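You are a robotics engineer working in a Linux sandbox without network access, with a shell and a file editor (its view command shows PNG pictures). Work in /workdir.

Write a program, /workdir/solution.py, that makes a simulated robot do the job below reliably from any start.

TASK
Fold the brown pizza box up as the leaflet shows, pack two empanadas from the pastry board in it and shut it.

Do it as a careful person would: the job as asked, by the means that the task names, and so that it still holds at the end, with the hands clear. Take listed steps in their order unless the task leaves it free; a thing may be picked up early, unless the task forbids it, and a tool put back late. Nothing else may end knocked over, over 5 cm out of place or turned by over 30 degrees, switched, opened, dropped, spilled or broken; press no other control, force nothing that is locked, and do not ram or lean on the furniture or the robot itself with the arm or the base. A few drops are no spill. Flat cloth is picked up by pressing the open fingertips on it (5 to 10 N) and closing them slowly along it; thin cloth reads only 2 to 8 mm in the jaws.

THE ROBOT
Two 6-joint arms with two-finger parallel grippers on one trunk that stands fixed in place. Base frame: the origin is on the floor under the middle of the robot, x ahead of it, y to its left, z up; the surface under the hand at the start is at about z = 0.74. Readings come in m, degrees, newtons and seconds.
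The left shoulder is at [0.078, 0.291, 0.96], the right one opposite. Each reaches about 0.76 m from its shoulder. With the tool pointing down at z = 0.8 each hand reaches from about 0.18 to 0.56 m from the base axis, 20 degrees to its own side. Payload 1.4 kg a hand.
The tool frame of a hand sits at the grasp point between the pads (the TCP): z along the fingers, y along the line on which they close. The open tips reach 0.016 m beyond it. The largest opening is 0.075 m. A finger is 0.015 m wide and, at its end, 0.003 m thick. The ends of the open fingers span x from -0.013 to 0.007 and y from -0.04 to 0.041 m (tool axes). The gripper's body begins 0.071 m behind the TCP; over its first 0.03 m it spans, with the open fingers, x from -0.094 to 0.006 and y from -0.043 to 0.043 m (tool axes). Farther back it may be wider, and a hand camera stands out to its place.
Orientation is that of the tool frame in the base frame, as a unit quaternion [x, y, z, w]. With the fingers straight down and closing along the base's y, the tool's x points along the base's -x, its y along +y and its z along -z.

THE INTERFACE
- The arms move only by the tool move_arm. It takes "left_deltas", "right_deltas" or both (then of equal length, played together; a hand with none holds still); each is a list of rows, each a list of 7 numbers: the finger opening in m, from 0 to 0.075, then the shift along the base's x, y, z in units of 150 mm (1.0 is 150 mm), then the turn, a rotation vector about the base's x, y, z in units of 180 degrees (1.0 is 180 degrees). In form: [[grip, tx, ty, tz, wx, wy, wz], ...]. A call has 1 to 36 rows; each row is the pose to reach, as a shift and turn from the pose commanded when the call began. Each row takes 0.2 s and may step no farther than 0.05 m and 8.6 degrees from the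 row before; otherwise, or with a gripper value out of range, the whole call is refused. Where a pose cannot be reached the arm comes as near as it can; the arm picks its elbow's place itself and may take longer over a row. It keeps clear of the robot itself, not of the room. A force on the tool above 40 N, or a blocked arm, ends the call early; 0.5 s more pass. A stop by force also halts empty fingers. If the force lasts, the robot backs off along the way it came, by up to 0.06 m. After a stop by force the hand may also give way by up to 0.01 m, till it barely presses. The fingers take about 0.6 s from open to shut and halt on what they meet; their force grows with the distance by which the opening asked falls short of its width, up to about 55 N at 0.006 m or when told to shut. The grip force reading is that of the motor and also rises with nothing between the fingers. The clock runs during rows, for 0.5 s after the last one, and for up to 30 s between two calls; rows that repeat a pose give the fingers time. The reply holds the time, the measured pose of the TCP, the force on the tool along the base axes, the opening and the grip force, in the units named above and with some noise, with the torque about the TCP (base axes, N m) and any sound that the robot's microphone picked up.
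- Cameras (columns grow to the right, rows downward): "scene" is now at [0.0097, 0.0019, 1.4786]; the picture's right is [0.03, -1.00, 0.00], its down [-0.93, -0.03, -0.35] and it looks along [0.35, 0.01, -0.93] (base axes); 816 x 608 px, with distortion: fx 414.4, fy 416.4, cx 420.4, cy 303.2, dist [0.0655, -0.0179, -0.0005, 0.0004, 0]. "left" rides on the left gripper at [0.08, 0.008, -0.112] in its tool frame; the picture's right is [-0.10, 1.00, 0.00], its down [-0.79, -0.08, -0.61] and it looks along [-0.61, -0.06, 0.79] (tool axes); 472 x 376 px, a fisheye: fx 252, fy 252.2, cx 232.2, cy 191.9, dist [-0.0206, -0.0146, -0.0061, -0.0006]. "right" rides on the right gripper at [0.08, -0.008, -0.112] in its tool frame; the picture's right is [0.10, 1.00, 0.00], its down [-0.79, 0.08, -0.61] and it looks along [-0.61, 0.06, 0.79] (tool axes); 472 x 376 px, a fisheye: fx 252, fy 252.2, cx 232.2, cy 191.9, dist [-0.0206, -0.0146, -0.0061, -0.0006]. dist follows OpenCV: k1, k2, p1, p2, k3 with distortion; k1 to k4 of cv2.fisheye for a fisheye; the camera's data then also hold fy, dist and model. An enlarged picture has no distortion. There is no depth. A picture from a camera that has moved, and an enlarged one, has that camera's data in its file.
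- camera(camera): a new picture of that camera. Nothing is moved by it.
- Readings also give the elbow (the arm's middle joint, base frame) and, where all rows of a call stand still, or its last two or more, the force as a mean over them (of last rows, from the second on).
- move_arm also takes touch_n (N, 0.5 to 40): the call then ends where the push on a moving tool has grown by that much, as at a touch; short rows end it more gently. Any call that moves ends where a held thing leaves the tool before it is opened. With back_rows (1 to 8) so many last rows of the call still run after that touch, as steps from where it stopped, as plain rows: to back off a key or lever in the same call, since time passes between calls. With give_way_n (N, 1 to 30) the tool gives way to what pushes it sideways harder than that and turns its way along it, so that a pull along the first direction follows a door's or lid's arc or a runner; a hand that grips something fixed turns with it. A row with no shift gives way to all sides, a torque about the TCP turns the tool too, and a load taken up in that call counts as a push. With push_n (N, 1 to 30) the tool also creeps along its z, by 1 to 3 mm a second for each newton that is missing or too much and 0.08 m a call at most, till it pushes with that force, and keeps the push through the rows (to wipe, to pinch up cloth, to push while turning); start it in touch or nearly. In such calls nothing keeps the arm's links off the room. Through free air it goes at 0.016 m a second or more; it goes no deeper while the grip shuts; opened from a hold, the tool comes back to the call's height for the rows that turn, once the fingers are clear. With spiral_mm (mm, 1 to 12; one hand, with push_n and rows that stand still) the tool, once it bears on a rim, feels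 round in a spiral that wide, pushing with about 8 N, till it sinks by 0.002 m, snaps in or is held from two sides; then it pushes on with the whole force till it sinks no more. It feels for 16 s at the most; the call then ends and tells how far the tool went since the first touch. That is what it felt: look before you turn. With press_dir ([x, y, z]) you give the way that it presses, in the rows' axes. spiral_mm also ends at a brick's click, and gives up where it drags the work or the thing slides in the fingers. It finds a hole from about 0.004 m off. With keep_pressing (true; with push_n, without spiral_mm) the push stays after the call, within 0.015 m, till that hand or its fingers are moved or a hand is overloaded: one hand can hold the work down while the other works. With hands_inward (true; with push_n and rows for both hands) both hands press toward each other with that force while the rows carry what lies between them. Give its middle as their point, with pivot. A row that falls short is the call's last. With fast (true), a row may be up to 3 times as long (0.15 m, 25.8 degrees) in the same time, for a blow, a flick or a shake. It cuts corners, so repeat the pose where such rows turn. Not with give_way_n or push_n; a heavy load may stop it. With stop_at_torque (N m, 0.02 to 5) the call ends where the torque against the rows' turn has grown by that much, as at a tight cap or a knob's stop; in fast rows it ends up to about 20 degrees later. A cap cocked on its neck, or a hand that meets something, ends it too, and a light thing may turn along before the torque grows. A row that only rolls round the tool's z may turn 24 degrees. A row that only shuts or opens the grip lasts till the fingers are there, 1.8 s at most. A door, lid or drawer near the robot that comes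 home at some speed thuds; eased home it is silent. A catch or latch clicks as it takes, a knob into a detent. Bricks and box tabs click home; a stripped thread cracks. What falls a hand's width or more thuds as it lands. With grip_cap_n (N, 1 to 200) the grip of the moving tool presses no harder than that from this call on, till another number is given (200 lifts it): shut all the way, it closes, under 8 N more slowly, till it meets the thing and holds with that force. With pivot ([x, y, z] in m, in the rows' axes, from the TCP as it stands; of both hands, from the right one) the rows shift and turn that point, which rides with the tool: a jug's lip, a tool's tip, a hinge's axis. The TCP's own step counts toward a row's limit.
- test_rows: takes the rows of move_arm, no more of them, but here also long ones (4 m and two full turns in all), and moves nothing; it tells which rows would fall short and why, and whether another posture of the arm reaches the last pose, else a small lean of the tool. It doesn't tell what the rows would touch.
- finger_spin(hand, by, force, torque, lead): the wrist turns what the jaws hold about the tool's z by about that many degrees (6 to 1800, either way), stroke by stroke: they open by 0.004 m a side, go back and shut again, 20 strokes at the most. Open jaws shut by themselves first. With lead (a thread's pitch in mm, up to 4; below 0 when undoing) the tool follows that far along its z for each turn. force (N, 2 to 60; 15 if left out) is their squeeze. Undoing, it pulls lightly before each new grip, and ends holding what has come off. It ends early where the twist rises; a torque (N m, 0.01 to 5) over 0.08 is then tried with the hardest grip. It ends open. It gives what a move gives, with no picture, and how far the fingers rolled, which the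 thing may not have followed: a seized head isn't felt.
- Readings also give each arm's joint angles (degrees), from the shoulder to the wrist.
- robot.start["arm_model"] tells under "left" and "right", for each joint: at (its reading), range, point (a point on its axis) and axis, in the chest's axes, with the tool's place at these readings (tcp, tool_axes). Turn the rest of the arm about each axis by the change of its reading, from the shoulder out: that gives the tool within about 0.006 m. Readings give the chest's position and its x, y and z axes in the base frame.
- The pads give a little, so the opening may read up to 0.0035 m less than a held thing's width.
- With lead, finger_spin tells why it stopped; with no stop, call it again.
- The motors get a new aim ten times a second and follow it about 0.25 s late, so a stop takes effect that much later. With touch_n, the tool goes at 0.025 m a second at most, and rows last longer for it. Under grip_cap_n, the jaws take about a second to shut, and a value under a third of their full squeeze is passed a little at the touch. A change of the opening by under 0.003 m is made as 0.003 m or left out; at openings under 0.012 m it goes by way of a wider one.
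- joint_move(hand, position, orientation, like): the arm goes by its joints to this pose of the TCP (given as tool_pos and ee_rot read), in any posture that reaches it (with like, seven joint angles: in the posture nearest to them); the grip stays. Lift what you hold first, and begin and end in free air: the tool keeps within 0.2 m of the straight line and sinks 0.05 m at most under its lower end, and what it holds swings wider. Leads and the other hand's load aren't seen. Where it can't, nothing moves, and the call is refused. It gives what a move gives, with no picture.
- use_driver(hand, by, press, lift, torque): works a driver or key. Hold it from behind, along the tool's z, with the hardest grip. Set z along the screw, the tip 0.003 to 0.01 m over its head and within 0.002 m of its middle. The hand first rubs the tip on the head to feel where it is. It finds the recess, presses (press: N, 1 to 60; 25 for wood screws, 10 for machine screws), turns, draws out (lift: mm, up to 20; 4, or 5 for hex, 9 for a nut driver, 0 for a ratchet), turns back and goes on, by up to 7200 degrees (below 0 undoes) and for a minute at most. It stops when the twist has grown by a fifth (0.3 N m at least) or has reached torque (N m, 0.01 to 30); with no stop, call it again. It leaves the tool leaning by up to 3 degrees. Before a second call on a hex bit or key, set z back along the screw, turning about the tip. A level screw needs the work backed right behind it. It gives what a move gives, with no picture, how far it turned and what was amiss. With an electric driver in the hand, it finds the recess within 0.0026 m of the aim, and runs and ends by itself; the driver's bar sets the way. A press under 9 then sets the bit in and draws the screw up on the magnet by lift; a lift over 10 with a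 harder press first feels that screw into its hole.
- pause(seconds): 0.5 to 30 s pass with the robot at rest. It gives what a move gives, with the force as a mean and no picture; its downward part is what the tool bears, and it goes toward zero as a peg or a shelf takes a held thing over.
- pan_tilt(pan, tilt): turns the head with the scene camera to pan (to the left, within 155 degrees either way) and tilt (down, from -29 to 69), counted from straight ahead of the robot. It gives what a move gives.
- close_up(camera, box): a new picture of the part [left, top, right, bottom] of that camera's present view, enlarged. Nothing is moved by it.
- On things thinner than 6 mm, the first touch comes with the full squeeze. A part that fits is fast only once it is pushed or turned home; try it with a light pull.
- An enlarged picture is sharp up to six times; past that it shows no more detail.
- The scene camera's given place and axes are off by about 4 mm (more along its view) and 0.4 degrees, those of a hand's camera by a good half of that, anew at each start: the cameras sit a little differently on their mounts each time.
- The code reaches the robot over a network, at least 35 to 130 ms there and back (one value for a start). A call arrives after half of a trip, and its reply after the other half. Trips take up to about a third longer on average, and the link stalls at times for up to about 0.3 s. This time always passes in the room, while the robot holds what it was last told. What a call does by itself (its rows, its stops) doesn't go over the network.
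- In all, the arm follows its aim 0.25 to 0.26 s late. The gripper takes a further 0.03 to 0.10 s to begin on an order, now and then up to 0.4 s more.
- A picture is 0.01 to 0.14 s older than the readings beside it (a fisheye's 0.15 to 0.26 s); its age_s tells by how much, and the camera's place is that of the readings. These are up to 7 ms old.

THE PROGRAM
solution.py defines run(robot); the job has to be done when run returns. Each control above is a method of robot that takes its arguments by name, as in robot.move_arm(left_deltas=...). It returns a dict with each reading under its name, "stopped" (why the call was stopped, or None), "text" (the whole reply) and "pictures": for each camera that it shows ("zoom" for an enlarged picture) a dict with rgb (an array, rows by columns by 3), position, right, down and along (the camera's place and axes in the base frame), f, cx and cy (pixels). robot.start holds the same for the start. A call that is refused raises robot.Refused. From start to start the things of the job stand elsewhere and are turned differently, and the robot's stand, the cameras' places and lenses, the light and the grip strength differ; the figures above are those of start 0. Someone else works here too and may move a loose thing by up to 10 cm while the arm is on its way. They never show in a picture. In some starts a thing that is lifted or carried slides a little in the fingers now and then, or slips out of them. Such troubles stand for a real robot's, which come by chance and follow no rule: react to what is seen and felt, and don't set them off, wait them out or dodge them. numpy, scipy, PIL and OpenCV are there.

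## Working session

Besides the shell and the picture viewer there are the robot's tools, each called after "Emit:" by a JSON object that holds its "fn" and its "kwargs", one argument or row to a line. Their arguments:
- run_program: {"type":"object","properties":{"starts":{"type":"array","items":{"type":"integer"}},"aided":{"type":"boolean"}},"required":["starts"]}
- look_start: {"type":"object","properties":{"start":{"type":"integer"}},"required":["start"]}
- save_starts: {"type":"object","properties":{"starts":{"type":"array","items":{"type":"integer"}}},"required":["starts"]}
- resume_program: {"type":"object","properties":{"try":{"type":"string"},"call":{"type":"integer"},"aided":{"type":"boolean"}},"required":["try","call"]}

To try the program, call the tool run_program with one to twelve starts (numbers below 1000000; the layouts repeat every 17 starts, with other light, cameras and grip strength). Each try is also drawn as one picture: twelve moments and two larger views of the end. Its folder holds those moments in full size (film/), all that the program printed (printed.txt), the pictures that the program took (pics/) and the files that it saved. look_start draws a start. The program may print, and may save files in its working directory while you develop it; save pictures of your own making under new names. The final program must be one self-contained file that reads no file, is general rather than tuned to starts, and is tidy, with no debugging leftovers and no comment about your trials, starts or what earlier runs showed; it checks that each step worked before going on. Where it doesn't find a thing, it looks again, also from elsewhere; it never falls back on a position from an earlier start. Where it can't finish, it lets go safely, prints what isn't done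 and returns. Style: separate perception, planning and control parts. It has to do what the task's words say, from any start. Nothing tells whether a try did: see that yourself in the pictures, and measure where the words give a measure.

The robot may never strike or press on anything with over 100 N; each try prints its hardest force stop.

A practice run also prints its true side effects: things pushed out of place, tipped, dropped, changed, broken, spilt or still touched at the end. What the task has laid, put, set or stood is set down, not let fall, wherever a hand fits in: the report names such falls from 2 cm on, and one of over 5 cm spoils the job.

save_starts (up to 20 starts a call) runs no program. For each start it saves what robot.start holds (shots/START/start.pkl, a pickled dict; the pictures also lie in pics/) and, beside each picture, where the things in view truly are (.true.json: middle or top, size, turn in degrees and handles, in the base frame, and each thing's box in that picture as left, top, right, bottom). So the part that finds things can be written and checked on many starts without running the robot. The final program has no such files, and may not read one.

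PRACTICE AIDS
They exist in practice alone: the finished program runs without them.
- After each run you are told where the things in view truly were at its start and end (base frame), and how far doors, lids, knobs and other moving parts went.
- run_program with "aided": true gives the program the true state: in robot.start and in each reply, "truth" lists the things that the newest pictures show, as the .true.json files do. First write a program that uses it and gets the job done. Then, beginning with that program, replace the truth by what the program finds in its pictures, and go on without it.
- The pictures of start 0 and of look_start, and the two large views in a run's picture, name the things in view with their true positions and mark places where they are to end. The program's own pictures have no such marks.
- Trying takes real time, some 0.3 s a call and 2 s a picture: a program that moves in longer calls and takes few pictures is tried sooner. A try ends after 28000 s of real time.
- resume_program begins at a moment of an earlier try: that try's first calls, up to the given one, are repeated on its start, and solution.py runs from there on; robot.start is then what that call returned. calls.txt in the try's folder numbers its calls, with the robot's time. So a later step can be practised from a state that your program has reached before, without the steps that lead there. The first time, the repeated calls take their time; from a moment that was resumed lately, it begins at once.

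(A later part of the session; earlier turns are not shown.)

```bash
cd /workdir; sed -n 1,400p src/e_strokes.py
```

```text
# ---------------------------------------------------------------------------------------
# Control: the strokes of one hand
# ---------------------------------------------------------------------------------------

def leaning(lean):
    """The rotation that leans an upright thing's top toward (u, v) by so many degrees."""
    return from_rotvec(np.radians([-lean[1], lean[0], 0]))


class Stroke:
    """What one hand does, held with its camera at a bearing from u and its top leaning toward (u, v).

    `keys` are the poses by which the planner judges it; the hand is brought to `hover` before `run`.
    """

    touches = ()        # the panels that the fingers may meet above their tips
    at_food = False

    def __init__(self, hand, box, camera, lean, cost, **details):
        self.hand, self.box, self.camera, self.lean, self.cost = hand, box, camera, np.array(lean, float), cost
        self.__dict__.update(details)

    @property
    def stance(self):
        return type(self), self.hand, round(self.camera / 20), *np.round(self.lean / 8)

    def hover(self):
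        return self.keys()[0]

    def axes(self, tilt=(0, 0)):
        return self.box.axes @ leaning(tilt) @ leaning(self.lean) @ turn(Z, self.camera - 180) @ DOWN

    def tip(self, axes, opening, finger):
        """From the TCP to the end of the finger that lies toward `finger` (u, v), or to between the two."""
        side = 0 if finger is None else np.sign(self.box.axes[:, :2] @ finger @ axes[:, 1])
        return axes @ (TIP + side * opening / 2 * Y)

    def at(self, place, opening=0.0, finger=None, force=(0, 0, 0), rows=0, tilt=(0, 0), grip=None, folds=None):
        """The aim that has that fingertip at a place on the box and pushing with `force`."""
        axes = self.axes(tilt)
        tip, force = self.tip(axes, opening, finger), self.box.axes @ force
        return Aim(self.box.point(place) - tip, axes, opening if grip is None else grip,
                   np.r_[force, cross(tip, force)], rows, folds and self.box.folded(folds))

    def where(self, bot, finger=None):
        arm = bot.arms[self.hand]
        pose = arm.pose
        return self.box.local(pose.tcp + self.tip(pose.axes, arm.opening, finger))

    def go(self, bot, *aims, **options):
        kept = bot.move({self.hand: aims}, **options)
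        note_move(bot, self)
        return kept

    def rise(self, bot, by, **options):
        arm = bot.arms[self.hand]
        self.go(bot, Aim(arm.aim.tcp + arm.headroom(by) * Z, arm.aim.axes, arm.aim.opening), **options)


class Peer(Stroke):
    """Holds the hand's camera over a place."""

    def keys(self):
        return [self.at(self.place, WIDEST)]


class Hold(Stroke):
    """Presses the box down at a spot with the shut fingers."""

    def hover(self):
        return self.at((*self.spot, 80))

    def keys(self):
        return [self.at((*self.spot, CARD), force=(0, 0, -self.force), rows=3)]

    def run(self, bot):
        self.go(bot, self.at((*self.spot, 11)), self.at((*self.spot, CARD), rows=2), *self.keys())


class Drag(Stroke):
    """One of the two hands that slide the box through the places of `way` under their shut fingers."""

    PRESS, SLIDING = 7, 0.42

    def on(self, box, z=CARD, pull=None, rows=0):
        """The hand leans toward its shoulder as far as it must to reach."""
        reach = box.local(self.shoulder)[:2] - self.spot
        toward = reach / norm(reach)
        lean = self.lean + toward * max(0, (norm(reach) - 470) / 4.3 - self.lean @ toward)
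        force = (0, 0, 0) if pull is None else pull @ box.axes - self.PRESS * Z
        aim = Stroke(self.hand, box, self.camera, lean, 0).at((*self.spot, z), force=force, rows=rows)
        return replace(aim, box=box)

    def pull(self, box, goal):
        """This hand's share of what overcomes the friction under the two pressed panels."""
        spots = np.array([(*self.spot, 0), (*self.partner, 0)])
        feet = np.vstack([spots + 85 * X, spots - 85 * X])
        ways = goal.point(feet) - box.point(feet)
        frictions = self.PRESS * self.SLIDING / 2 * ways / np.maximum(np.linalg.norm(ways, axis=1), 1)[:, None]
        torque = np.cross(box.point(feet) - box.point(spots.mean(0)), frictions).sum(0)
        apart = box.axes @ (spots[0] - spots[1])
        return frictions.sum(0) / 2 + cross(torque, apart) / norm(apart) ** 2

    def keys(self):
        way = [self.box, *self.way]
        return [self.on(self.box, 75), *(self.on(box, pull=self.pull(*leg)) for leg in zip(way, way[1:]) for box in leg),
                self.on(way[-1], 75)]

    def toward(self, box, goal):
        steps = [box.placed(*place) for place in np.linspace(box.place, goal.place, 2 + int(box.way_to(goal) / 14))]
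        aims = [self.on(b, pull=self.pull(a, b), rows=1) for a, b in zip(steps, steps[1:])]
        return [self.on(box, pull=self.pull(*steps[:2]), rows=2), *aims]

    def felt_box(self, bot, partner):
        (a, b), (felt_a, felt_b) = (self.spot, partner.spot), (self.where(bot)[:2], partner.where(bot)[:2])
        turned = np.angle(complex(*(felt_a - felt_b)) / complex(*(a - b)), deg=True)
        origin = (felt_a + felt_b) / 2 - turn(Z, turned)[:2, :2] @ (a + b) / 2
        return self.box.placed(*self.box.point((*origin, 0))[:2], self.box.yaw + turned)

    def run(self, bot, partner):
        both, box, at_rest = (self, partner), self.box, np.zeros(3)
        bot.move({drag.hand: [drag.on(box, 12), drag.on(box, rows=2), drag.on(box, pull=at_rest, rows=3)]
                  for drag in both})
        for drag in both:
            drag.spot = drag.where(bot)[:2]
        for goal in self.way:
            lag = np.zeros(3)
            for _ in range(4):
                if box.way_to(goal) > 4:
                    beyond = goal.placed(*goal.place + 0.85 * lag)
                    bot.move({drag.hand: drag.toward(box, beyond) for drag in both})
                    box = self.felt_box(bot, partner)
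                    note("   drag", beyond.place, box.place, _place())
                    lag = np.clip(beyond.place - box.place, (-20, -20, -8), (20, 20, 8))
        bot.move({drag.hand: [drag.on(box, pull=at_rest, rows=3), drag.on(box, 4, rows=3), drag.on(box, 75)]
                  for drag in both})


class Tow(Stroke):
    """Takes the folded box by its front wall through the places of `way`."""

    touches = ("front wall", "wall top", "inner wall")

    def on_wall(self, box, z, opening, rows=0):
        aim = Stroke(self.hand, box, self.camera, self.lean, 0).at((0, -73, z), opening, rows=rows)
        return replace(aim, box=box)

    def keys(self):
        return [self.on_wall(self.box, 85, 30), *(self.on_wall(box, 24, 30) for box in (self.box, *self.way))]

    def run(self, bot):
        self.go(bot, self.on_wall(self.box, 24, 30))
        self.go(bot, self.on_wall(self.box, 24, SHUT, 8), cap=12)
        self.go(bot, *(self.on_wall(box, 24, SHUT) for box in self.way), speed=80, spin=15)
        self.go(bot, self.on_wall(self.way[-1], 24, 30, 4), self.on_wall(self.way[-1], 85, 30), cap=NO_CAP)


class FlapStroke(Stroke):
    """A stroke across the crease of `panel`, `aside` from its middle; x counts outward from the crease."""

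    def __init__(self, *stance, panel, aside):
        super().__init__(*stance)
        self.panel, self.touches = panel, (panel, "wall top") if panel == "inner wall" else (panel,)
        self.outward, self.length = PANELS[panel].outward[:2], PANELS[panel].length
        self.crease = PANELS[panel].hinge[:2] + aside * np.abs(self.outward[::-1])
        self.slid = 0.0     # how much farther out the crease is felt than it was seen

    @property
    def angle(self):
        return max(self.box.angles[self.panel], 0)

    def across(self, x, z, force=(0, 0), **details):
        return self.at((*self.crease + self.outward * (x + self.slid), z),
                       force=(*self.outward * force[0], force[1]), **details)

    def felt(self, bot, finger=None):
        place = self.where(bot, finger)
        return (place[:2] - self.crease) @ self.outward - self.slid, place[2]


class Pinch(FlapStroke):
    """One finger presses the card `inset` behind the crease; the other one closes on the flap's edge."""

    def pressing(self, inset, z, roll, opening, rows=0, force=0, grip=None):
        return self.across(-inset, z, (0, -force), opening=opening, finger=-self.outward, rows=rows,
                           tilt=-roll * self.outward, grip=grip)

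    def underside(self, inset, angle, radius):
        """A point of the flap as seen from the pressing fingertip."""
        c, s = cos_sin(angle)
        return np.array([inset + radius * c + CARD / 2 * s, radius * s - CARD / 2 * (c + 1)])

    def roll_for(self, inset, angle, overlap=0):
        """The roll at which the closing finger reaches `overlap` past the flap's edge."""
        x, z = self.underside(inset, angle, self.length)
        return np.degrees(atan2(z, x) - asin(min(1, overlap / np.hypot(x, z))))

    def opening_for(self, inset, angle, roll):
        c, s = cos_sin(roll)
        x, z = self.underside(inset, angle, np.linspace(0, self.length, 90))
        return max((x * c + z * s)[np.r_[(z * c > x * s)[:-1], True]])

    def take_bearings(self, bot, angle):
        """With the edge between the fingers: the true inset."""
        inset = bot.arms[self.hand].opening + 0.7 - self.underside(0, angle, self.length)[0]
        self.slid += inset + self.felt(bot, -self.outward)[0]
        return inset


class FirstLift(Pinch):
    """Takes a flat flap by its edge and rolls the hand, so that the flap stays a little off the table."""

    PRESS = 29

    def keys(self):
        inset = 68 - self.length
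        return [self.pressing(inset, 70, 0, WIDEST), self.pressing(inset, CARD, -3, WIDEST, force=self.PRESS),
                self.pressing(inset, CARD, 26, WIDEST, force=self.PRESS)]

    def run(self, bot):
        inset, press = 68 - self.length, self.PRESS
        self.go(bot, self.pressing(inset, 10 + self.length * cos_sin(self.angle)[1], -3, WIDEST))
        bot.settle(self.hand)
        self.go(bot, self.pressing(inset, CARD, -3, WIDEST, 2), self.pressing(inset, CARD, -3, WIDEST, 3, press))
        self.go(bot, self.pressing(inset, CARD, -3, WIDEST, 1, press, SHUT),
                self.pressing(inset, CARD, -1.8, 68, 7, press, SHUT), cap=7)
        if bot.arms[self.hand].opening < self.length + 5:
            raise Setback("the fingers missed the edge")
        inset = self.take_bearings(bot, 0)
        top = max(angle for angle in range(20, 51) if self.roll_for(inset, angle) <= 26)
        aims = [self.pressing(inset, CARD, -1.8, inset + self.length, 2, press, SHUT)]
        for angle in np.linspace(0, top, 6)[1:]:
            roll = self.roll_for(inset, angle)
            opening = self.opening_for(inset, angle, roll)
            aims.append(self.pressing(inset, CARD, roll, opening, 1, press, SHUT))
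        self.go(bot, *aims, cap=24)
        self.go(bot, self.pressing(inset, CARD, roll, WIDEST, 3, 16),
                self.pressing(inset, CARD, 0.6 * roll, WIDEST, 2, 10), self.pressing(inset, 9, 0.3 * roll, WIDEST, 2),
                self.pressing(inset, 75, 0, WIDEST), cap=NO_CAP)


class Curl(Pinch):
    """Bends a lifted flap further; the lid's flap is then laid right over, so that it stays square."""

    PRESS = 28

    @property
    def inset(self):
        return min(42, 68 - self.underside(0, self.angle, self.length)[0])

    def keys(self):
        return [self.pressing(self.inset, 70, 0, WIDEST),
                *(self.pressing(self.inset, CARD, roll, WIDEST, force=self.PRESS) for roll in (-2, 25))]

    def run(self, bot):
        inset, press, edge = self.inset, self.PRESS, self.underside(0, self.angle, self.length)[1]
        self.go(bot, self.pressing(inset, edge + 14, -2, WIDEST))
        bot.settle(self.hand)
        self.go(bot, *(self.pressing(inset, z, -2, WIDEST, rows, force)
                       for z, rows, force in ((8, 4, 0), (1, 2, 0), (1, 2, 2), (CARD, 3, press))))
        if self.angle < 60:
            self.go(bot, self.pressing(inset, CARD, -2, WIDEST, 1, press, 50),
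                    self.pressing(inset, CARD, 0, 69, 7, press, 50), cap=5)
            inset = self.take_bearings(bot, self.angle + 6)
            top, aims = max(angle for angle in range(10, 97) if self.roll_for(inset, angle, edge + 1) < 25), []
            for angle in np.linspace(self.angle + 6, top, 7)[1:]:
                roll = self.roll_for(inset, angle, edge + 1)
                opening = self.opening_for(inset, angle, roll)
                aims.append(self.pressing(inset, CARD, roll, opening, 2, press, opening - 4))
            self.go(bot, *aims, cap=7)
            if top < 82 or self.panel != "flap":
                self.go(bot, self.pressing(inset, CARD, roll, 72, 3, press),
                        self.pressing(inset, CARD, 10, WIDEST, 2, press / 2), self.pressing(inset, 12, 0, WIDEST, 2),
                        self.pressing(inset, 75, 0, WIDEST), cap=NO_CAP)
                return
        else:
            self.go(bot, self.pressing(inset, CARD, 22, 62, 5, press))
        self.lay_over(bot, inset)

    def lay_over(self, bot, inset):
        aims = []
        for angle in (110, 125, 140, 155, 176):
            x, z = self.underside(inset, angle, 21)
            roll = min(22, np.degrees(atan2(z, x)))
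            opening = self.opening_for(inset, angle, roll)
            aims.append(self.pressing(inset, CARD, roll, opening, 3, self.PRESS))
        self.go(bot, *aims, cap=10)
        aims = []
        for angle in (160, 135, 120, 105, 90, 72):      # let back gently, or it springs too far
            x, z = self.underside(0, angle, 25 if aims else 21)
            aims.append(self.across(x, z + CARD, opening=34 if aims else opening, finger=self.outward, rows=3,
                                    tilt=-5 * self.outward))
        self.go(bot, *aims)
        self.rise(bot, 55, cap=NO_CAP)


class Sweep(FlapStroke):
    """The shut fingers catch a lifted side, raise it and press it well over, so that it stays upright."""

    PEAK, FLEX = 148, 0.3       # the hand reads lower than it is by so many mm for each newton

    def __init__(self, *stance, **details):
        super().__init__(*stance, **details)
        self.touches += tuple(name for name in PANELS if PANELS[name].parent == self.panel)
        self.radius = 0.72 * self.length

    @staticmethod
    def push(angle, inward, onward):
        c, s = cos_sin(angle)
        return -inward * c - onward * s, -inward * s + onward * c

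    def on_arc(self, angle, force, rows=0):
        c, s = cos_sin(angle)
        return self.across(self.radius * c + 3 * s, 2 + self.radius * s - 2 * c, self.push(angle - 8, 0, force),
                           rows=rows)

    def keys(self):
        return [self.across(self.length + 14, 75), self.across(self.length + 14, 2),
                self.across(self.length, 10, (-6, 2)), self.on_arc(100, 4), self.across(-28, 18, (-7, -20))]

    def reached(self, bot, force=0):
        x, z = self.felt(bot)
        return np.degrees(acos(min(1, (x - 4) / self.length)) if x > 4 else atan2(z + self.FLEX * force - 3, x - 3))

    def run(self, bot):
        x, z = self.length * np.array(cos_sin(self.angle))
        under = min(max(z, 6), 11)
        z = max(z - under, 0)
        self.go(bot, self.across(x + 14, z + 9))
        bot.settle(self.hand, 1)
        self.go(bot, self.across(x + 14, z, (0, -1), rows=3), self.across(x + 3, z, (-2, -1), rows=3),
                self.across(x + 3, z, (-6 if self.angle < 25 else -2.5, 0), rows=3))
        if self.angle < 25 and self.felt(bot)[0] < x - 16:
            raise Setback("the fingers slid over the edge")
        for angles in ((22, 34), (46, 58), (70,)):
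            aims = [self.across(self.length * cos_sin(angle)[0] + 4, self.length * cos_sin(angle)[1] - under,
                                self.push(angle, 6 * min(1, (85 - angle) / 45), 2.8), rows=2)
                    for angle in angles if angle > self.angle + 4]
            if aims:
                self.go(bot, *aims)
        force, goal = 3.9, None
        for _ in range(8):
            angle = self.reached(bot)
            if goal:    # what the hand still lags tells how much force was missing
                stiffness = 0.17 + 0.33 * cos_sin(angle)[0] ** 2
                force = np.clip(force + 0.6 * np.radians(goal - angle) * self.radius * stiffness, 1, 8)
            if angle > 124:
                break
            goal = min(angle + 26, 134)
            self.go(bot, self.on_arc(goal, force, 3))
        self.go(bot, self.on_arc(142, force + 1, 3), self.on_arc(142, force + 1, 3))
        for force in (8, 11, 14, 17, 20):
            self.go(bot, self.across(-28.4, 18.3, (-0.35 * force, -force), rows=3))
            if self.reached(bot, force) > self.PEAK:
                break
        r = self.radius
        self.go(bot, self.across(-0.7 * r, 0.8 * r, (0, -1), rows=2), self.across(-0.3 * r, r, rows=3),
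                self.across(14, r, rows=3), self.across(16, 80))


class EarFold(Stroke):
    """The shut fingers swing an ear in, low at its foot, and on till it nearly lies along its side.

    The hand turns along with the ear, by at most `swivel` to either side of its bearing.
    """

    def __init__(self, *stance, side, end, swivel):
        super().__init__(*stance)
        self.side, self.ear, self.swivel = side + " side", f"{side} {end} ear", swivel
        self.signs = np.array([SIDES[side], 1 if end == "back" else -1])
        self.first = min(self.box.angles[self.ear] - 18, 50)

    def behind(self, angle, z=11, scoop=14, rows=2):
        c, s = cos_sin(angle)
        along, onward = self.signs * (-s, c), self.signs * (-c, -s)
        place = self.signs * (HALF_U, SIDE_V) + (PANELS[self.ear].length - 13) * along - 4 * onward
        camera = self.camera + np.clip(self.signs.prod() * (angle - 90), -self.swivel, self.swivel)
        return Stroke(self.hand, self.box, camera, self.lean, 0).at(
            (*place, z), force=(*onward * (angle > max(0, self.first)), 0), rows=rows, tilt=-scoop * onward,
            folds={self.ear: max(angle, self.first + 18) + 4, self.side: 88})

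    def keys(self):
        return [self.behind(self.first, 85, 0, 0), *map(self.behind, (self.first, 20, 55, 90, 130, 168)),
                self.behind(65, 85, 0, 0)]

    def run(self, bot):
        self.go(bot, self.behind(self.first, rows=0))
        bot.settle(self.hand, 1)
        self.go(bot, *map(self.behind, np.linspace(self.first, 90, 7)[1:]))
        self.go(bot, *map(self.behind, np.linspace(90, 168, 5)[1:]))
        self.go(bot, *map(self.behind, (145, 120, 95, 75)), self.behind(65, 85, 0, 0))


class Straighten(FlapStroke):
    """Pushes a side that has sagged back upright."""

    def __init__(self, *stance, **details):
        super().__init__(*stance, **details)
```

```bash
cd /workdir; sed -n 400,700p src/e_strokes.py
```

```text
        super().__init__(*stance, **details)
        self.touches = ()

    def keys(self):
        upright = {self.panel: 92}
        return [self.across(34, 80), self.across(30, 32), self.across(4, 32, (-3, 0), folds=upright)]

    def run(self, bot):
        self.go(bot, self.across(30, 32), self.across(4.5, 32, rows=3), self.across(1.5, 32, (-3, 0), rows=3))
        self.go(bot, self.across(5.5, 32, rows=3), self.across(18, 34, rows=3), self.across(18, 85))


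class FrontWall(Stroke):
    """Rolls the front wall up and the inner wall over it, and presses its tabs into their slots."""

    touches = ("front wall", "wall top", "inner wall")
    INNER = np.array([0, 1])
    MIDDLE = -73        # of the finished wall

    def on(self, v, z, opening=0, force=(0, 0), rows=0, finger=INNER, grip=None):
        return self.at((0, v, z), opening, finger, (0, *force), rows, grip=grip)

    def under_edge(self, angle, inward, onward, under):
        c, s = cos_sin(angle)
        return self.on(-HALF_V - 91 * c, 91 * s - under, 0, (inward * c + onward * s, onward * c - inward * s), 2)

    def over(self, angle, opening, force, radius=31):
        """The inner finger on the inner wall, which points `angle` from straight up."""
        (c, s), (half_c, half_s) = cos_sin(angle), cos_sin(angle / 2)
        return self.on(-HALF_V + WALL_TOP * half_s + radius * s - 3 * c, 44.7 + WALL_TOP * half_c + radius * c + 2 * s,
                       opening, (force * c, -force * s), 3)

    def edge(self):
        return self.box.local(self.box.corners()["inner wall"][2:].mean(0))[1:]

    @property
    def rolled(self):
        return sum(self.box.angles[name] for name in self.touches)

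    def keys(self):
        v, z = self.edge()
        return [self.on(v - 14, max(85, z + 25)), self.on(v - 14, max(z - 12, 0)), self.over(0, 0, 4),
                self.on(-44, 46, 20, (0, -26)), self.over(105, 50, 5), self.on(self.MIDDLE, 14, 34, finger=None),
                self.on(-80, 90, finger=None)]

    def run(self, bot):
        clicks = bot.clicks
        if self.rolled < 245:
            if self.rolled < 130:
                self.raise_wall(bot)
            self.crease_top(bot)
            self.tuck(bot)
        for _ in range(2):
            self.latch(bot, clicks)
            if bot.clicks > clicks:
                break
        if bot.clicks > clicks:
            self.go(bot, self.on(self.MIDDLE, 62, 30, rows=5, finger=None), self.on(-72, 60, rows=5))
            bot.settle(self.hand, 1)
            self.go(bot, *(self.on(-72, 47, 0, (0, -force), 4) for force in (4, 10, 15)))
            self.go(bot, self.on(-72, 48, rows=3), self.on(-72, 85))
        else:
            self.go(bot, self.on(-80, 20, WIDEST, rows=5, finger=None), self.on(-80, 90, WIDEST, finger=None))

    def raise_wall(self, bot):
        v, z = self.edge()
        reached, z = np.degrees(atan2(z, -HALF_V - v)), max(z - 12, 0)
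        self.go(bot, self.on(v - 14, z + 9))
        bot.settle(self.hand, 1)
        self.go(bot, self.on(v - 14, z, 0, (0, -1), 3), self.on(v - 3, z, 0, (2, -1), 3),
                self.on(v - 3, z, 0, (5 if reached < 15 else 2, 0), 3))
        if reached < 15 and self.where(bot)[1] > v + 15:
            raise Setback("the fingers slid over the edge")
        for part in (((10, 5, 1.2, 6), (18, 5, 1.2, 6), (27, 4, 1.2, 6)), ((38, 3, 1.6, 7), (50, 2, 1.6, 9)),
                     ((62, 1, 2, 12), (74, 1, 2, 12), (86, 1, 2, 12))):
            if part[-1][0] > reached + 3:
                self.go(bot, *(self.under_edge(*row) for row in part if row[0] > reached + 3))
        self.go(bot, self.over(20, 0, 3.5))

    def crease_top(self, bot):
        """Lays the inner wall level, then irons it next to the wall's top, which would not bend by itself."""
        for angle, opening, force in ((45, 25, 4), (70, 22, 4.5), (88, 22, 4.5)):
            self.go(bot, self.over(angle, opening, force))
        v = np.clip(self.where(bot, self.INNER)[1], -54, -44)
        for force in (8, 14, 20, 26):
            self.go(bot, self.on(v, 46, v + 64, (0, -force), 3))
            if self.where(bot, self.INNER)[2] < 38:
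                break
        self.go(bot, self.on(v, 50, v + 64, (0, -3), 3))
        self.go(bot, self.on(v, 50, 50, (0, -3), 4))

    def tuck(self, bot):
        for row in ((105, 50, 5, 31), (122, 46, 5, 31), (140, 36, 5, 33), (160, 26, 4, 35)):
            self.go(bot, self.over(*row))
        for cap in (20, 30, 45):
            self.go(bot, self.on(self.MIDDLE, 14, 14, (0, 1), 3, None, SHUT),
                    self.on(self.MIDDLE, 14, 10, (0, 1), 5, None, SHUT), cap=cap)
            if bot.arms[self.hand].opening < 10.5:
                break
        self.go(bot, self.on(self.MIDDLE, 14, 20, rows=4, finger=None), self.on(self.MIDDLE, 14, 34, rows=4, finger=None))

    def latch(self, bot, clicks):
        """Pinches the doubled wall and drags it down."""
        self.go(bot, self.on(self.MIDDLE, 27, 24, finger=None), speed=40)
        self.go(bot, self.on(self.MIDDLE, 27, 10, rows=8, finger=None, grip=SHUT), cap=12)
        for force in (12, 20, 26, 32):
            self.go(bot, self.on(self.MIDDLE, 14, 10, (0, -force), 4, None, SHUT))
            if bot.clicks >= clicks + 2:
                break
        self.go(bot, self.on(self.MIDDLE, 14, 30, rows=5, finger=None), cap=NO_CAP)


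class RaiseLid(Stroke):
    """Takes the lid by a wing and swings it up and back again, which creases the back wall."""

    def __init__(self, *stance, side):
        super().__init__(*stance)
        self.sign, self.touches = SIDES[side], (side + " wing",)

    def on_wing(self, angle, opening, rows=0, pull=0, out=0, up=22):
        c, s = cos_sin(angle)
        force = np.array([0, pull * c - 0.7 * s, pull * s + 0.7 * c]) * (pull > 0)
        return self.at((self.sign * (79.3 + out), HALF_V + 146 * c - up * s, 146 * s + up * c - 6.5), opening,
                       force=force, rows=rows, folds={"back wall": min(angle, 90)} if angle else None)

    def keys(self):
        return [self.on_wing(0, 44, out=14, up=88), self.on_wing(0, 44, out=14, up=19),
                *(self.on_wing(angle, 10) for angle in (30, 54, 75, 96)), self.on_wing(54, 44, out=14, up=70)]

    def run(self, bot):
        self.go(bot, self.on_wing(0, 44, out=14, up=19))
        self.go(bot, self.on_wing(0, 14, 5, out=2, up=20))
        held = self.go(bot, self.on_wing(0, SHUT, 6), cap=7)
        for angles in ((6, 14, 24, 34), (46, 58, 70), (80, 90, 96)):
            held = held and self.go(bot, *(self.on_wing(angle, SHUT, 2, 1) for angle in angles))
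        if held:
            self.go(bot, *(self.on_wing(angle, SHUT, 2, pull) for angle, pull in ((88, 1), (76, 0.5), (64, 0), (54, 0))))
        aim = bot.arms[self.hand].aim
        self.go(bot, Aim(aim.tcp + 14 * self.sign * self.box.axes[:, 0], aim.axes, 44, rows=6), cap=NO_CAP)
        self.rise(bot, 80)


class Carrying(Stroke):
    """Holds an empanada by its long sides. The lean is toward the camera's side, and to the left of that."""

    CARRY = 66

    def __init__(self, hand, box, camera, lean, cost, **details):
        super().__init__(hand, box, camera, turn(Z, camera)[:2, :2] @ lean, cost, **details)
        self.grasp = lean
        self.tips_up = 4.5 + 25 * abs(cos_sin(lean[1])[1])


class Place(Carrying):
    """Sets the empanada down along the box, at `spot`."""

    def over(self, up, opening, rows=0):
        return self.at((*self.spot, CARD + self.tips_up + up), opening, rows=rows)

    def hover(self):
        return self.over(self.CARRY - 7, SHUT)

    def keys(self):
        return [self.over(self.CARRY - 7, 56), self.over(0, 56)]

    def run(self, bot):
        if not self.go(bot, self.over(4, SHUT), speed=80):
            raise Setback("the empanada slipped")
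        bot.settle(self.hand)
        opening = bot.arms[self.hand].opening + 9
        self.go(bot, self.over(-1, SHUT, 2), self.over(-1, opening, 4))
        self.go(bot, self.over(68, opening), speed=80, cap=NO_CAP)


class Fetch(Carrying):
    """Takes an empanada gently and carries it to where `place` begins; its bearing counts in the room."""

    at_food = True

    def around(self, up, opening, rows=0):
        axes = leaning(self.lean) @ turn(Z, self.camera - 180) @ DOWN
        return Aim(np.r_[self.empanada.middle, self.empanada.foot + self.tips_up + up] - axes @ TIP, axes, opening,
                   rows=rows)

    def lifted(self):
        return self.around(self.box.origin[2] + self.CARRY - 4 - self.empanada.foot, SHUT)

    def keys(self):
        start, end = self.lifted(), self.place.hover()
        rotation = to_rotvec(end.axes @ start.axes.T)
        return [self.around(65, WIDEST), self.around(0, WIDEST),
                *(Aim(start.tcp + t * (end.tcp - start.tcp), from_rotvec(t * rotation) @ start.axes, 44)
                  for t in (0.2, 0.4, 0.6, 0.8))]

    def aim_at(self, empanada):
        self.empanada, self.camera = empanada, self.camera + wrap(2 * (empanada.yaw - self.camera)) / 2
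        self.lean = turn(Z, self.camera)[:2, :2] @ self.grasp

    def holds(self, bot):
        return 28 < bot.arms[self.hand].opening < 62

    def run(self, bot):
        self.go(bot, self.around(36, WIDEST))
        bot.settle(self.hand)
        self.go(bot, self.around(0, WIDEST), speed=80)
        bot.settle(self.hand, 2)
        self.go(bot, self.around(0, SHUT, 12), cap=3)
        if not self.holds(bot):
            self.let_go(bot)
            raise Setback("the empanada is not in the fingers")
        for aim, speed in ((self.lifted(), 80), (self.place.hover(), 120)):
            if not (self.go(bot, aim, speed=speed) and self.holds(bot)):
                raise Setback("the empanada slipped")

    def put_back(self, bot):
        if self.go(bot, self.lifted(), self.around(1, SHUT), speed=100):
            self.let_go(bot)

    def let_go(self, bot):
        self.go(bot, self.around(0, WIDEST, 4), self.around(65, WIDEST))


def on_lid(back_wall, lid, along, inside):
    """The (v, z) of a point `along` from the lid's crease and `inside` of its plane."""
    (c, s), (lid_c, lid_s) = cos_sin(back_wall), cos_sin(back_wall + lid)
    return np.array([HALF_V + WALL * c + along * lid_c - inside * lid_s,
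                     CARD / 2 + WALL * s + along * lid_s + inside * lid_c])


def swung(angle):
    return {"back wall": min(angle, 90), "lid": max(angle - 90, 0)}


class Hook(Stroke):
    """One finger leads the lid by its edge; the other one stands beside the far wing."""

    touches = ("lid", "flap", "far wing")

    def at_edge(self, angle, opening, u=50, force=(0, 0, 0), rows=0, back=0, up=0):
        v, z = on_lid(*swung(angle).values(), LID_LENGTH, -3) - 26 * np.array(cos_sin(max(angle, 90 - self.lean[1])))
        return self.at((u, v + back, z + up), opening, (-1, 0), force, rows, folds=swung(angle))

    @property
    def first(self):
        return self.box.angles["back wall"] + self.box.angles["lid"]

    def keys(self):
        return [self.at_edge(self.first, 68, back=30, up=45), self.at_edge(self.first, 68, back=22),
                self.at_edge(100, 68), *[self.at_edge(120, 68)] * 3, self.at_edge(120, 46, 40, (-7.5, 0, -2.4)),
                self.at_edge(142, 46, 40, (-7, 0, -2)), self.at_edge(159, 46, 40, (-2, 0, -2)), self.at_edge(150, 62, 40, up=60)]


class Guide(Stroke):
    """The shut fingers first keep the box from sliding, then lead the near wing in."""

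    touches = ("near wing", "lid", "flap")

    def in_front(self, u, v, z, lean=45):
        return Stroke(self.hand, self.box, 180, (-10, -lean), 0).at((u, v, z))

    def on_wing(self, lid, wing, radius, force=0, rows=0, up=0):
        c, s = cos_sin(wing)
        v, z = on_lid(90, lid, 100, radius * s)
        return self.at((-80.5 - radius * c, v, z + up), force=(force, 0, 0), rows=rows, folds=swung(90 + lid))

    def hover(self):
        return self.in_front(50, -105, 85)

    def keys(self):
        return [*[self.in_front(50, -82, 36)] * 3, self.in_front(-30, -135, 90, 35), self.at((-118, -70, 125)),
                self.on_wing(31, 0, 40, up=10), self.on_wing(31, 96, 22, 7.5), self.on_wing(52, 96, 22, 7),
                self.on_wing(69, 96, 17, 2, up=8), self.at((-105, -110, 110))]


class LidPress(Stroke):
    """The shut fingers press the lid down close to its crease, where it still gives way to a nudge."""

    def on(self, angle, force=0, pull=0, rows=3):
        c, s = cos_sin(angle)
        return self.at((0, 75 - 45 * c + 3 * s, 44.6 + 45 * s + 2 * c), rows=rows,
                       force=(0, pull - force * s, -force * c - 0.4 * s))

    def keys(self):
        return [self.at((0, 40, 115)), self.on(15, 10), self.on(15, 10)]


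class Nudge(Stroke):
    """The shut fingers push the lid's flap off the top of the front wall."""

    touches = ("flap",)

    def on(self, v, z, force=0, rows=0):
        return self.at((0, v, z), force=(0, force, 0), rows=rows)

    def keys(self):
        return [self.on(-125, 85), self.on(-125, 85), self.on(-68, 58, 4)]
```

```bash
cd /workdir; cat src/f_planning.py src/d_eyes.py
```

```text
# ---------------------------------------------------------------------------------------
# Planning: how to hold the hands, how to get them there, and where the box has to lie
# ---------------------------------------------------------------------------------------

def stances(cameras, leans_u, leans_v):
    """All (camera, lean, cost); the first value of each list is the best one."""
    return [(camera, (u, v), abs(camera - cameras[0]) / 60 + np.hypot(u - leans_u[0], v - leans_v[0]) / 20)
            for camera in cameras for u in leans_u for v in leans_v if np.hypot(u, v) <= 46]


def level_stances(cameras, leans):
    """Stances that keep both fingertips at one height: they lean toward the camera's side, or away."""
    return [(camera, lean * np.array(cos_sin(camera)), 0.3 * i + abs(lean - leans[0]) / 15)
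            for i, camera in enumerate(cameras) for lean in leans]


def holders(hand, box, spots, force):
    sign = 1 if hand == "left" else -1
    cameras = (135, 90, 180, 240) if hand == "left" else (230, 120, 180, 270, 320)
    return [Hold(hand, box, camera, lean, cost + 0.3 * i, spot=spot, force=force) for i, spot in enumerate(spots)
            for camera, lean, cost in stances(cameras, (0, -20, 15), (10 * sign, 25 * sign))]


class Planner:
    """`spare` is 1 when planning ahead, for a box that may yet end up a little off, and else 0."""

    IDEAL = np.array([385, 90, 8])
    PLACES = np.array(list(itertools.product(range(250, 500, 15), range(-30, 241, 30), range(-25, 36, 10))))
    PARK = {"left": (260, 450, 980), "right": (260, -450, 980)}

    def __init__(self, arms):
        self.arms, self.surroundings = arms, None

    def shapes(self, stroke, spare):
        """The arm at each of the stroke's keys, as it will be and as it is commanded; None if one won't do."""
        arm, keys = self.arms[stroke.hand], stroke.keys()
        aims, postures = [stroke.hover(), *keys] if type(stroke).hover is not Stroke.hover else keys, []
        for aim in aims:
            q = arm.chain.joints(aim.tcp, aim.axes)
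            postures.append(q)
            if not (arm.allows(q, 4 + 2 * spare) and arm.allows(arm.pushing(q, aim.wrench), 2 + 2 * spare)):
                return None
        shapes = []
        for aim, q in zip(aims, postures):
            shape, asked = both = arm.shapes(q, aim.opening, aim.wrench)
            if (min(shape.shelf_gap + 8, asked.shelf_gap) < 8 * spare
                    or not self.surroundings.clear_of(shape.hand, 8 + 6 * spare, stroke.at_food)
                    or not self.surroundings.on_table(shape.hand, 5 * spare)
                    or (aim.box or stroke.box).distance(shape.above_tips, stroke.touches) < 0.8):
                return None
            shapes.append(both)
        return shapes[-len(keys):]

    def choose(self, teams, spare=0):
        """The cheapest strokes, one for each role of a team, that reach and keep clear of everything."""
        shapes = lru_cache(None)(lambda stroke: self.shapes(stroke, spare))
        teams = [team for team in teams if all(any(map(shapes, role)) for role in team)]
        choices = sorted((strokes for team in teams for strokes in itertools.product(*team)),
                         key=lambda strokes: sum(stroke.cost for stroke in strokes))
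        best, widest = None, 10 + 4 * spare
        for strokes in itertools.islice((strokes for strokes in choices if all(map(shapes, strokes))), 400):
            if len(strokes) == 1:
                return strokes
            first, second = map(shapes, strokes)
            gap = np.inf
            for a, b in reversed(list(itertools.zip_longest(first, second, fillvalue=second[-1]))):
                gap = min(gap, *(p.gap(q) for p, q in zip(a, b)))
                if gap < widest:
                    break
            if gap >= 18:
                return strokes
            if gap > widest:
                best, widest = strokes, gap
        return best

    def route(self, hand, aim, box):
        """Goals that take a hand, which is already clear of the box, to an aim."""
        arm, still = self.arms[hand], self.arms[other(hand)]
        still = still.shapes(*still.goal)
        start, end = arm.goal[0], arm.chain.joints(aim.tcp, aim.axes)
        if not arm.allows(end, 1.5):
            raise NoWay(f"the {hand} hand cannot reach")

        def moved(q, up=0, swing=0):
            linkage = arm.chain.linkage(q + swing * np.radians(25 if hand == "left" else -25) * np.eye(6)[0])
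            return np.clip(arm.chain.joints(linkage.tcp + up * Z, linkage.axes), *(arm.chain.limits + [0.1, -0.1]).T
                           + arm.offsets)

        def room(q):
            shape, asked = arm.shapes(q, max(aim.opening, arm.opening))
            return np.array([min(shape.gap(still[0]), asked.gap(still[1])) - 20, box.distance(shape.hand) - 15,
                             min(shape.shelf_gap + 8, asked.shelf_gap),
                             shape.hand[:, 2].min() - box.origin[2] - 55,
                             0 if self.surroundings is None or self.surroundings.clear_of(shape.hand, 8) else -20])

        middle, needed, best = (start + end) / 2, np.minimum(np.minimum(room(start), room(end)), 0), (-np.inf, None)
        for vias in ([], [moved(middle, 70)], [moved(end, 60)], [moved(start, 80), moved(end, 80)], [moved(end, 0, 1)],
                     [moved(start, 0, 1), moved(end, 0, 1)], [moved(start, 80, 1), moved(end, 80, 1)],
                     [moved(start, 150), moved(end, 150)], [moved(start, 150, 1), moved(end, 150)]):
            path = []
            for a, b in zip([start, *vias], [*vias, end]):
                length = norm(arm.chain.linkage(b).tcp - arm.chain.linkage(a).tcp)
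                rows = 1 + int(max(length / 36, np.abs(b - a).max() / 0.11))
                path += [a + t * (b - a) for t in (easing(rows) if b is end else np.arange(1, rows + 1) / rows)]
            best = max(best, (min((room(q) - needed).min() for q in path), path), key=lambda pair: pair[0])
            if best[0] > -3:
                break
        note("route", hand, round(best[0]), len(best[1])) if best[0] <= -3 else None
        if best[0] < -10:
            raise NoWay(f"no free way for the {hand} hand")
        return [(q, aim.opening, NO_WRENCH) for q in best[1]]

    def lies_free(self, box, margin, overhang=0):
        """Whether the box's floor is on the known table, and all of the box clear of other things."""
        corners = box.corners()
        rim = np.vstack([np.linspace(c, np.roll(c, 1, 0), 8).reshape(-1, 3) for c in corners.values()])
        return (self.surroundings.on_table(corners["floor"], margin - overhang)
                and self.surroundings.clear_of(rim, margin))

    def way(self, box, goal):
        """The strokes that move the box to the goal."""
        (x, y, yaw), (goal_x, goal_y, goal_yaw) = box.place, goal.place
        for via in ([], [box.placed(goal_x, goal_y, yaw)], [box.placed(x, y, goal_yaw)], [box.placed(x, goal_y, yaw)]):
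            way = [box, *via, goal]
            if all(self.lies_free(box.placed(*a.place + t * (b.place - a.place)), 0, overhang=25)
                   for a, b in zip(way, way[1:]) for t in (0.25, 0.5, 0.75, 1)):
                strokes = self.choose(self.movers(box, way[1:]))
                if strokes:
                    return strokes
        return None

    def movers(self, box, way):
        """A closed front wall is a handle; else two hands press on panels that lie flat."""
        teams = []
        if box.angles["inner wall"] > 80:
            teams.append(([Tow("right", box, *stance, way=way) for stance in level_stances((180,), (10, 0, 22, 32))],))
        for i, spots in enumerate([(98, -98), (160, -30), (35, -98), (200, 20)]):
            if (spots[0] < HALF_V or box.angles["back wall"] < 6) and (spots[1] > -HALF_V or box.angles["front wall"] < 6):
                teams.append([[Drag(hand, box, camera, lean, cost + 3 + i / 3, way=way, spot=(0, v), partner=(0, partner),
                                    shoulder=self.arms[hand].chain.base)
                               for camera, lean, cost in stances(180 - sign * np.array([90, 45, 0]), (0, 15),
                                                                 sign * np.array([15, 30]))]
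                              for hand, sign, v, partner in zip(HANDS, (1, -1), spots, spots[::-1])])
        return teams

    def relocation(self, box, needs):
        """The strokes that bring the box to where the longest run of the coming needs can be met.

        A need is a function that gives the teams for a box, and the creases' angles at that time.
        """
        weights = np.array([1, 0.7, 2.5])
        costs = (np.linalg.norm((self.PLACES - self.IDEAL) * weights, axis=1)
                 + 0.4 * np.linalg.norm((self.PLACES - box.place) * weights, axis=1))
        for spare in (1, 0):
            best, most, patience = None, 0, 120
            for place in self.PLACES[np.argsort(costs)]:
                goal = box.placed(*place)

                def met(index):
                    teams, angles = needs[index]
                    state = goal.folded(angles)
                    return self.lies_free(state, 8 + 6 * spare) and self.choose(teams(state), spare)

                if not self.lies_free(goal, 8):
                    continue
                strokes = all(map(met, range(most, -1, -1))) and self.way(box, goal)
                if strokes:
                    best, most = strokes, next((i for i in range(most + 1, len(needs)) if not met(i)), len(needs))
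                patience -= bool(best)
                if most == len(needs) or not patience:
                    break
            if best:
                note("relocation", best, best[0].way[-1].place, "spare", spare, "serves", most, "of", len(needs))
                return best
        return None


class Eyes:
    """Takes pictures with the robot masked out, through cameras that have been put right."""

    SHELF = np.array([(x, y, 900.0) for x in (-100, 160) for y in np.linspace(-430, 430, 9)])
    LOAD = np.array([(x, y, z - 0.4 * x) for x in (-55, 60) for y in (-28, 28) for z in (-14, 20)])

    def __init__(self, bot):
        self.bot = bot
        self.head_motion, self.last_whole, self.table_edges = (np.eye(3), np.zeros(3)), None, None

    def scene(self, middle=None, radius=None):
        """The whole view, or the part that shows `radius` to either side of `middle`."""
        if middle is None:
            view = self.last_whole = View(self.bot.call("camera", camera="scene")["pictures"]["scene"])
        else:
            whole = self.last_whole.moved(*self.head_motion)
            size = np.array(whole.hidden.shape[::-1])
            half = radius * whole.focal[0] / ((middle - whole.origin) @ whole.axes[2]) * size / size[0]
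            centre = np.clip(whole.project(middle), half, size - half)
            part = np.r_[centre - half, centre + half].astype(int).tolist()
            view = View(self.bot.call("close_up", camera="scene", box=part)["pictures"]["zoom"])
        view = view.moved(*self.head_motion)
        view.hide([self.SHELF] + [solid for arm in self.bot.arms.values() for solid in arm.shape.solids()], 3)
        return view

    def around(self, box):
        rim = np.vstack(list(box.corners().values()))
        return self.scene((rim.min(0) + rim.max(0)) / 2, max(np.ptp(rim[:, 1]) / 2, np.ptp(rim[:, 0]) / 1.5) + 50)

    def hand(self, hand, loaded=False):
        picture, arm = self.bot.call("camera", camera=hand)["pictures"][hand], self.bot.arms[hand]
        view, pose = View(picture).moved(*arm.camera_motion()), arm.pose
        load = [self.LOAD @ pose.axes.T + pose.tcp] if loaded else []
        view.hide(arm.shape.solids()[:3] + self.bot.arms[other(hand)].shape.solids() + load, 7)
        return view

    def find_blank(self, table):
        """Finds the flat blank anywhere in view and the table's edges, and puts the scene camera right."""
        self.head_motion, self.table_edges = (np.eye(3), np.zeros(3)), None
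        whole = self.scene()
        box = search_box(whole, Box((400, 100, table), 0), range(-180, 180, 5))
        box = fit_box([BoxMatch(whole, box)], box)
        view = self.around(box)
        note_view(self, "blank", view, box)
        match = BoxMatch(view, box)
        box = fit_box([match], box)
        *motion, agreeing = sight_blank(view, box, find_table_edges(whole, box)[0])
        note("blank", box.place, match.agreement(box), agreeing, np.degrees(to_rotvec(motion[0])) * 10)
        if min(match.agreement(box)) < 0.7 or agreeing < 120:
            return None
        self.head_motion, self.table_edges = motion, find_table_edges(whole.moved(*motion), box)
        note("edges", self.table_edges)
        return box

    def box_from_above(self, box, watch, guess):
        for _ in range(3):
            view = self.around(box)
            match = BoxMatch(view, box)
            note_view(self, "scene", view, box, watch, guess)
            starts = [box, box.folded(guess)] if guess else [box]
            fitted = max((fit_box([match], start, watch) for start in starts), key=match.score)
            if match.agreement(fitted)[0] > 0.85 and norm(fitted.origin - box.origin) < 25:
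                return fitted
            note("lost", match.agreement(fitted), fitted.place - box.place)
            box = search_box(self.scene(), fitted, np.arange(-45, 46, 5) + box.yaw)
        raise Setback("the box is not seen")

    def box_from_hand(self, hand, box, watch, loaded):
        view = self.hand(hand, loaded)
        match = BoxMatch(view, box)
        note_view(self, hand, view, box, watch, {})
        fitted = fit_box([match], box, watch)
        if match.agreement(fitted)[0] < 0.85 or box.way_to(fitted) > 22:
            note("lost", match.agreement(fitted), fitted.place - box.place)
            raise Setback("the box is not where it was")
        return fitted

    def sight_hand(self, hand, box):
        """One sighting for `Arm.calibrate`, or none if too little of the blank's outline is found."""
        arm, view = self.bot.arms[hand], self.hand(hand)
        note_view(self, "sight " + hand, view, box)
        aimed = aim_at_blank(view, box, self.table_edges[0])
        *motion, agreeing = sight_blank(aimed, box, self.table_edges[0])
        seen, (rotation, shift) = aimed.moved(*motion), arm.camera_motion()
        turned = seen.axes.T @ view.axes
        note("sighting", hand, agreeing, np.degrees(to_rotvec(turned)), seen.origin - view.origin)
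        tcp = seen.origin + turned @ (rotation @ arm.read_tcp + shift - view.origin)
        return [(arm.joints - arm.offsets, tcp, turned @ rotation @ arm.read_axes)] if agreeing > 60 else []

    def table(self, box):
        """The empanadas, and the map of all that stands around the box."""
        view, table = self.scene(), box.origin[2]
        note_view(self, "whole", view, box, {}, {})
        empanadas = find_empanadas(view, table + BOARD_HEIGHT, *WORKSPACE)
        surroundings = Surroundings(view, box, empanadas, *self.table_edges)
        for empanada in empanadas:
            if not surroundings.board[surroundings.cells(empanada.middle[None])][0]:
                foot = table + CARD * box.holds(empanada.middle)
                empanada.middle += (empanada.middle - view.origin[:2]) * (empanada.foot - foot) / (view.origin[2] - foot)
                empanada.foot = foot
        note_food(empanadas)
        return empanadas, surroundings

    def empanada_under(self, hand, empanada):
        view = self.hand(hand)
        note_view(self, "pick", view, None, empanada, {})
        found = find_empanadas(view, empanada.foot, empanada.middle - 130, empanada.middle + 130)
        note_food(found)
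        found = [e for e in found if norm(e.middle - empanada.middle) < 30 and abs(wrap(2 * (e.yaw - empanada.yaw))) < 50]
        if not found:
            raise Setback("the empanada is not where it was")
        return found[0]
```

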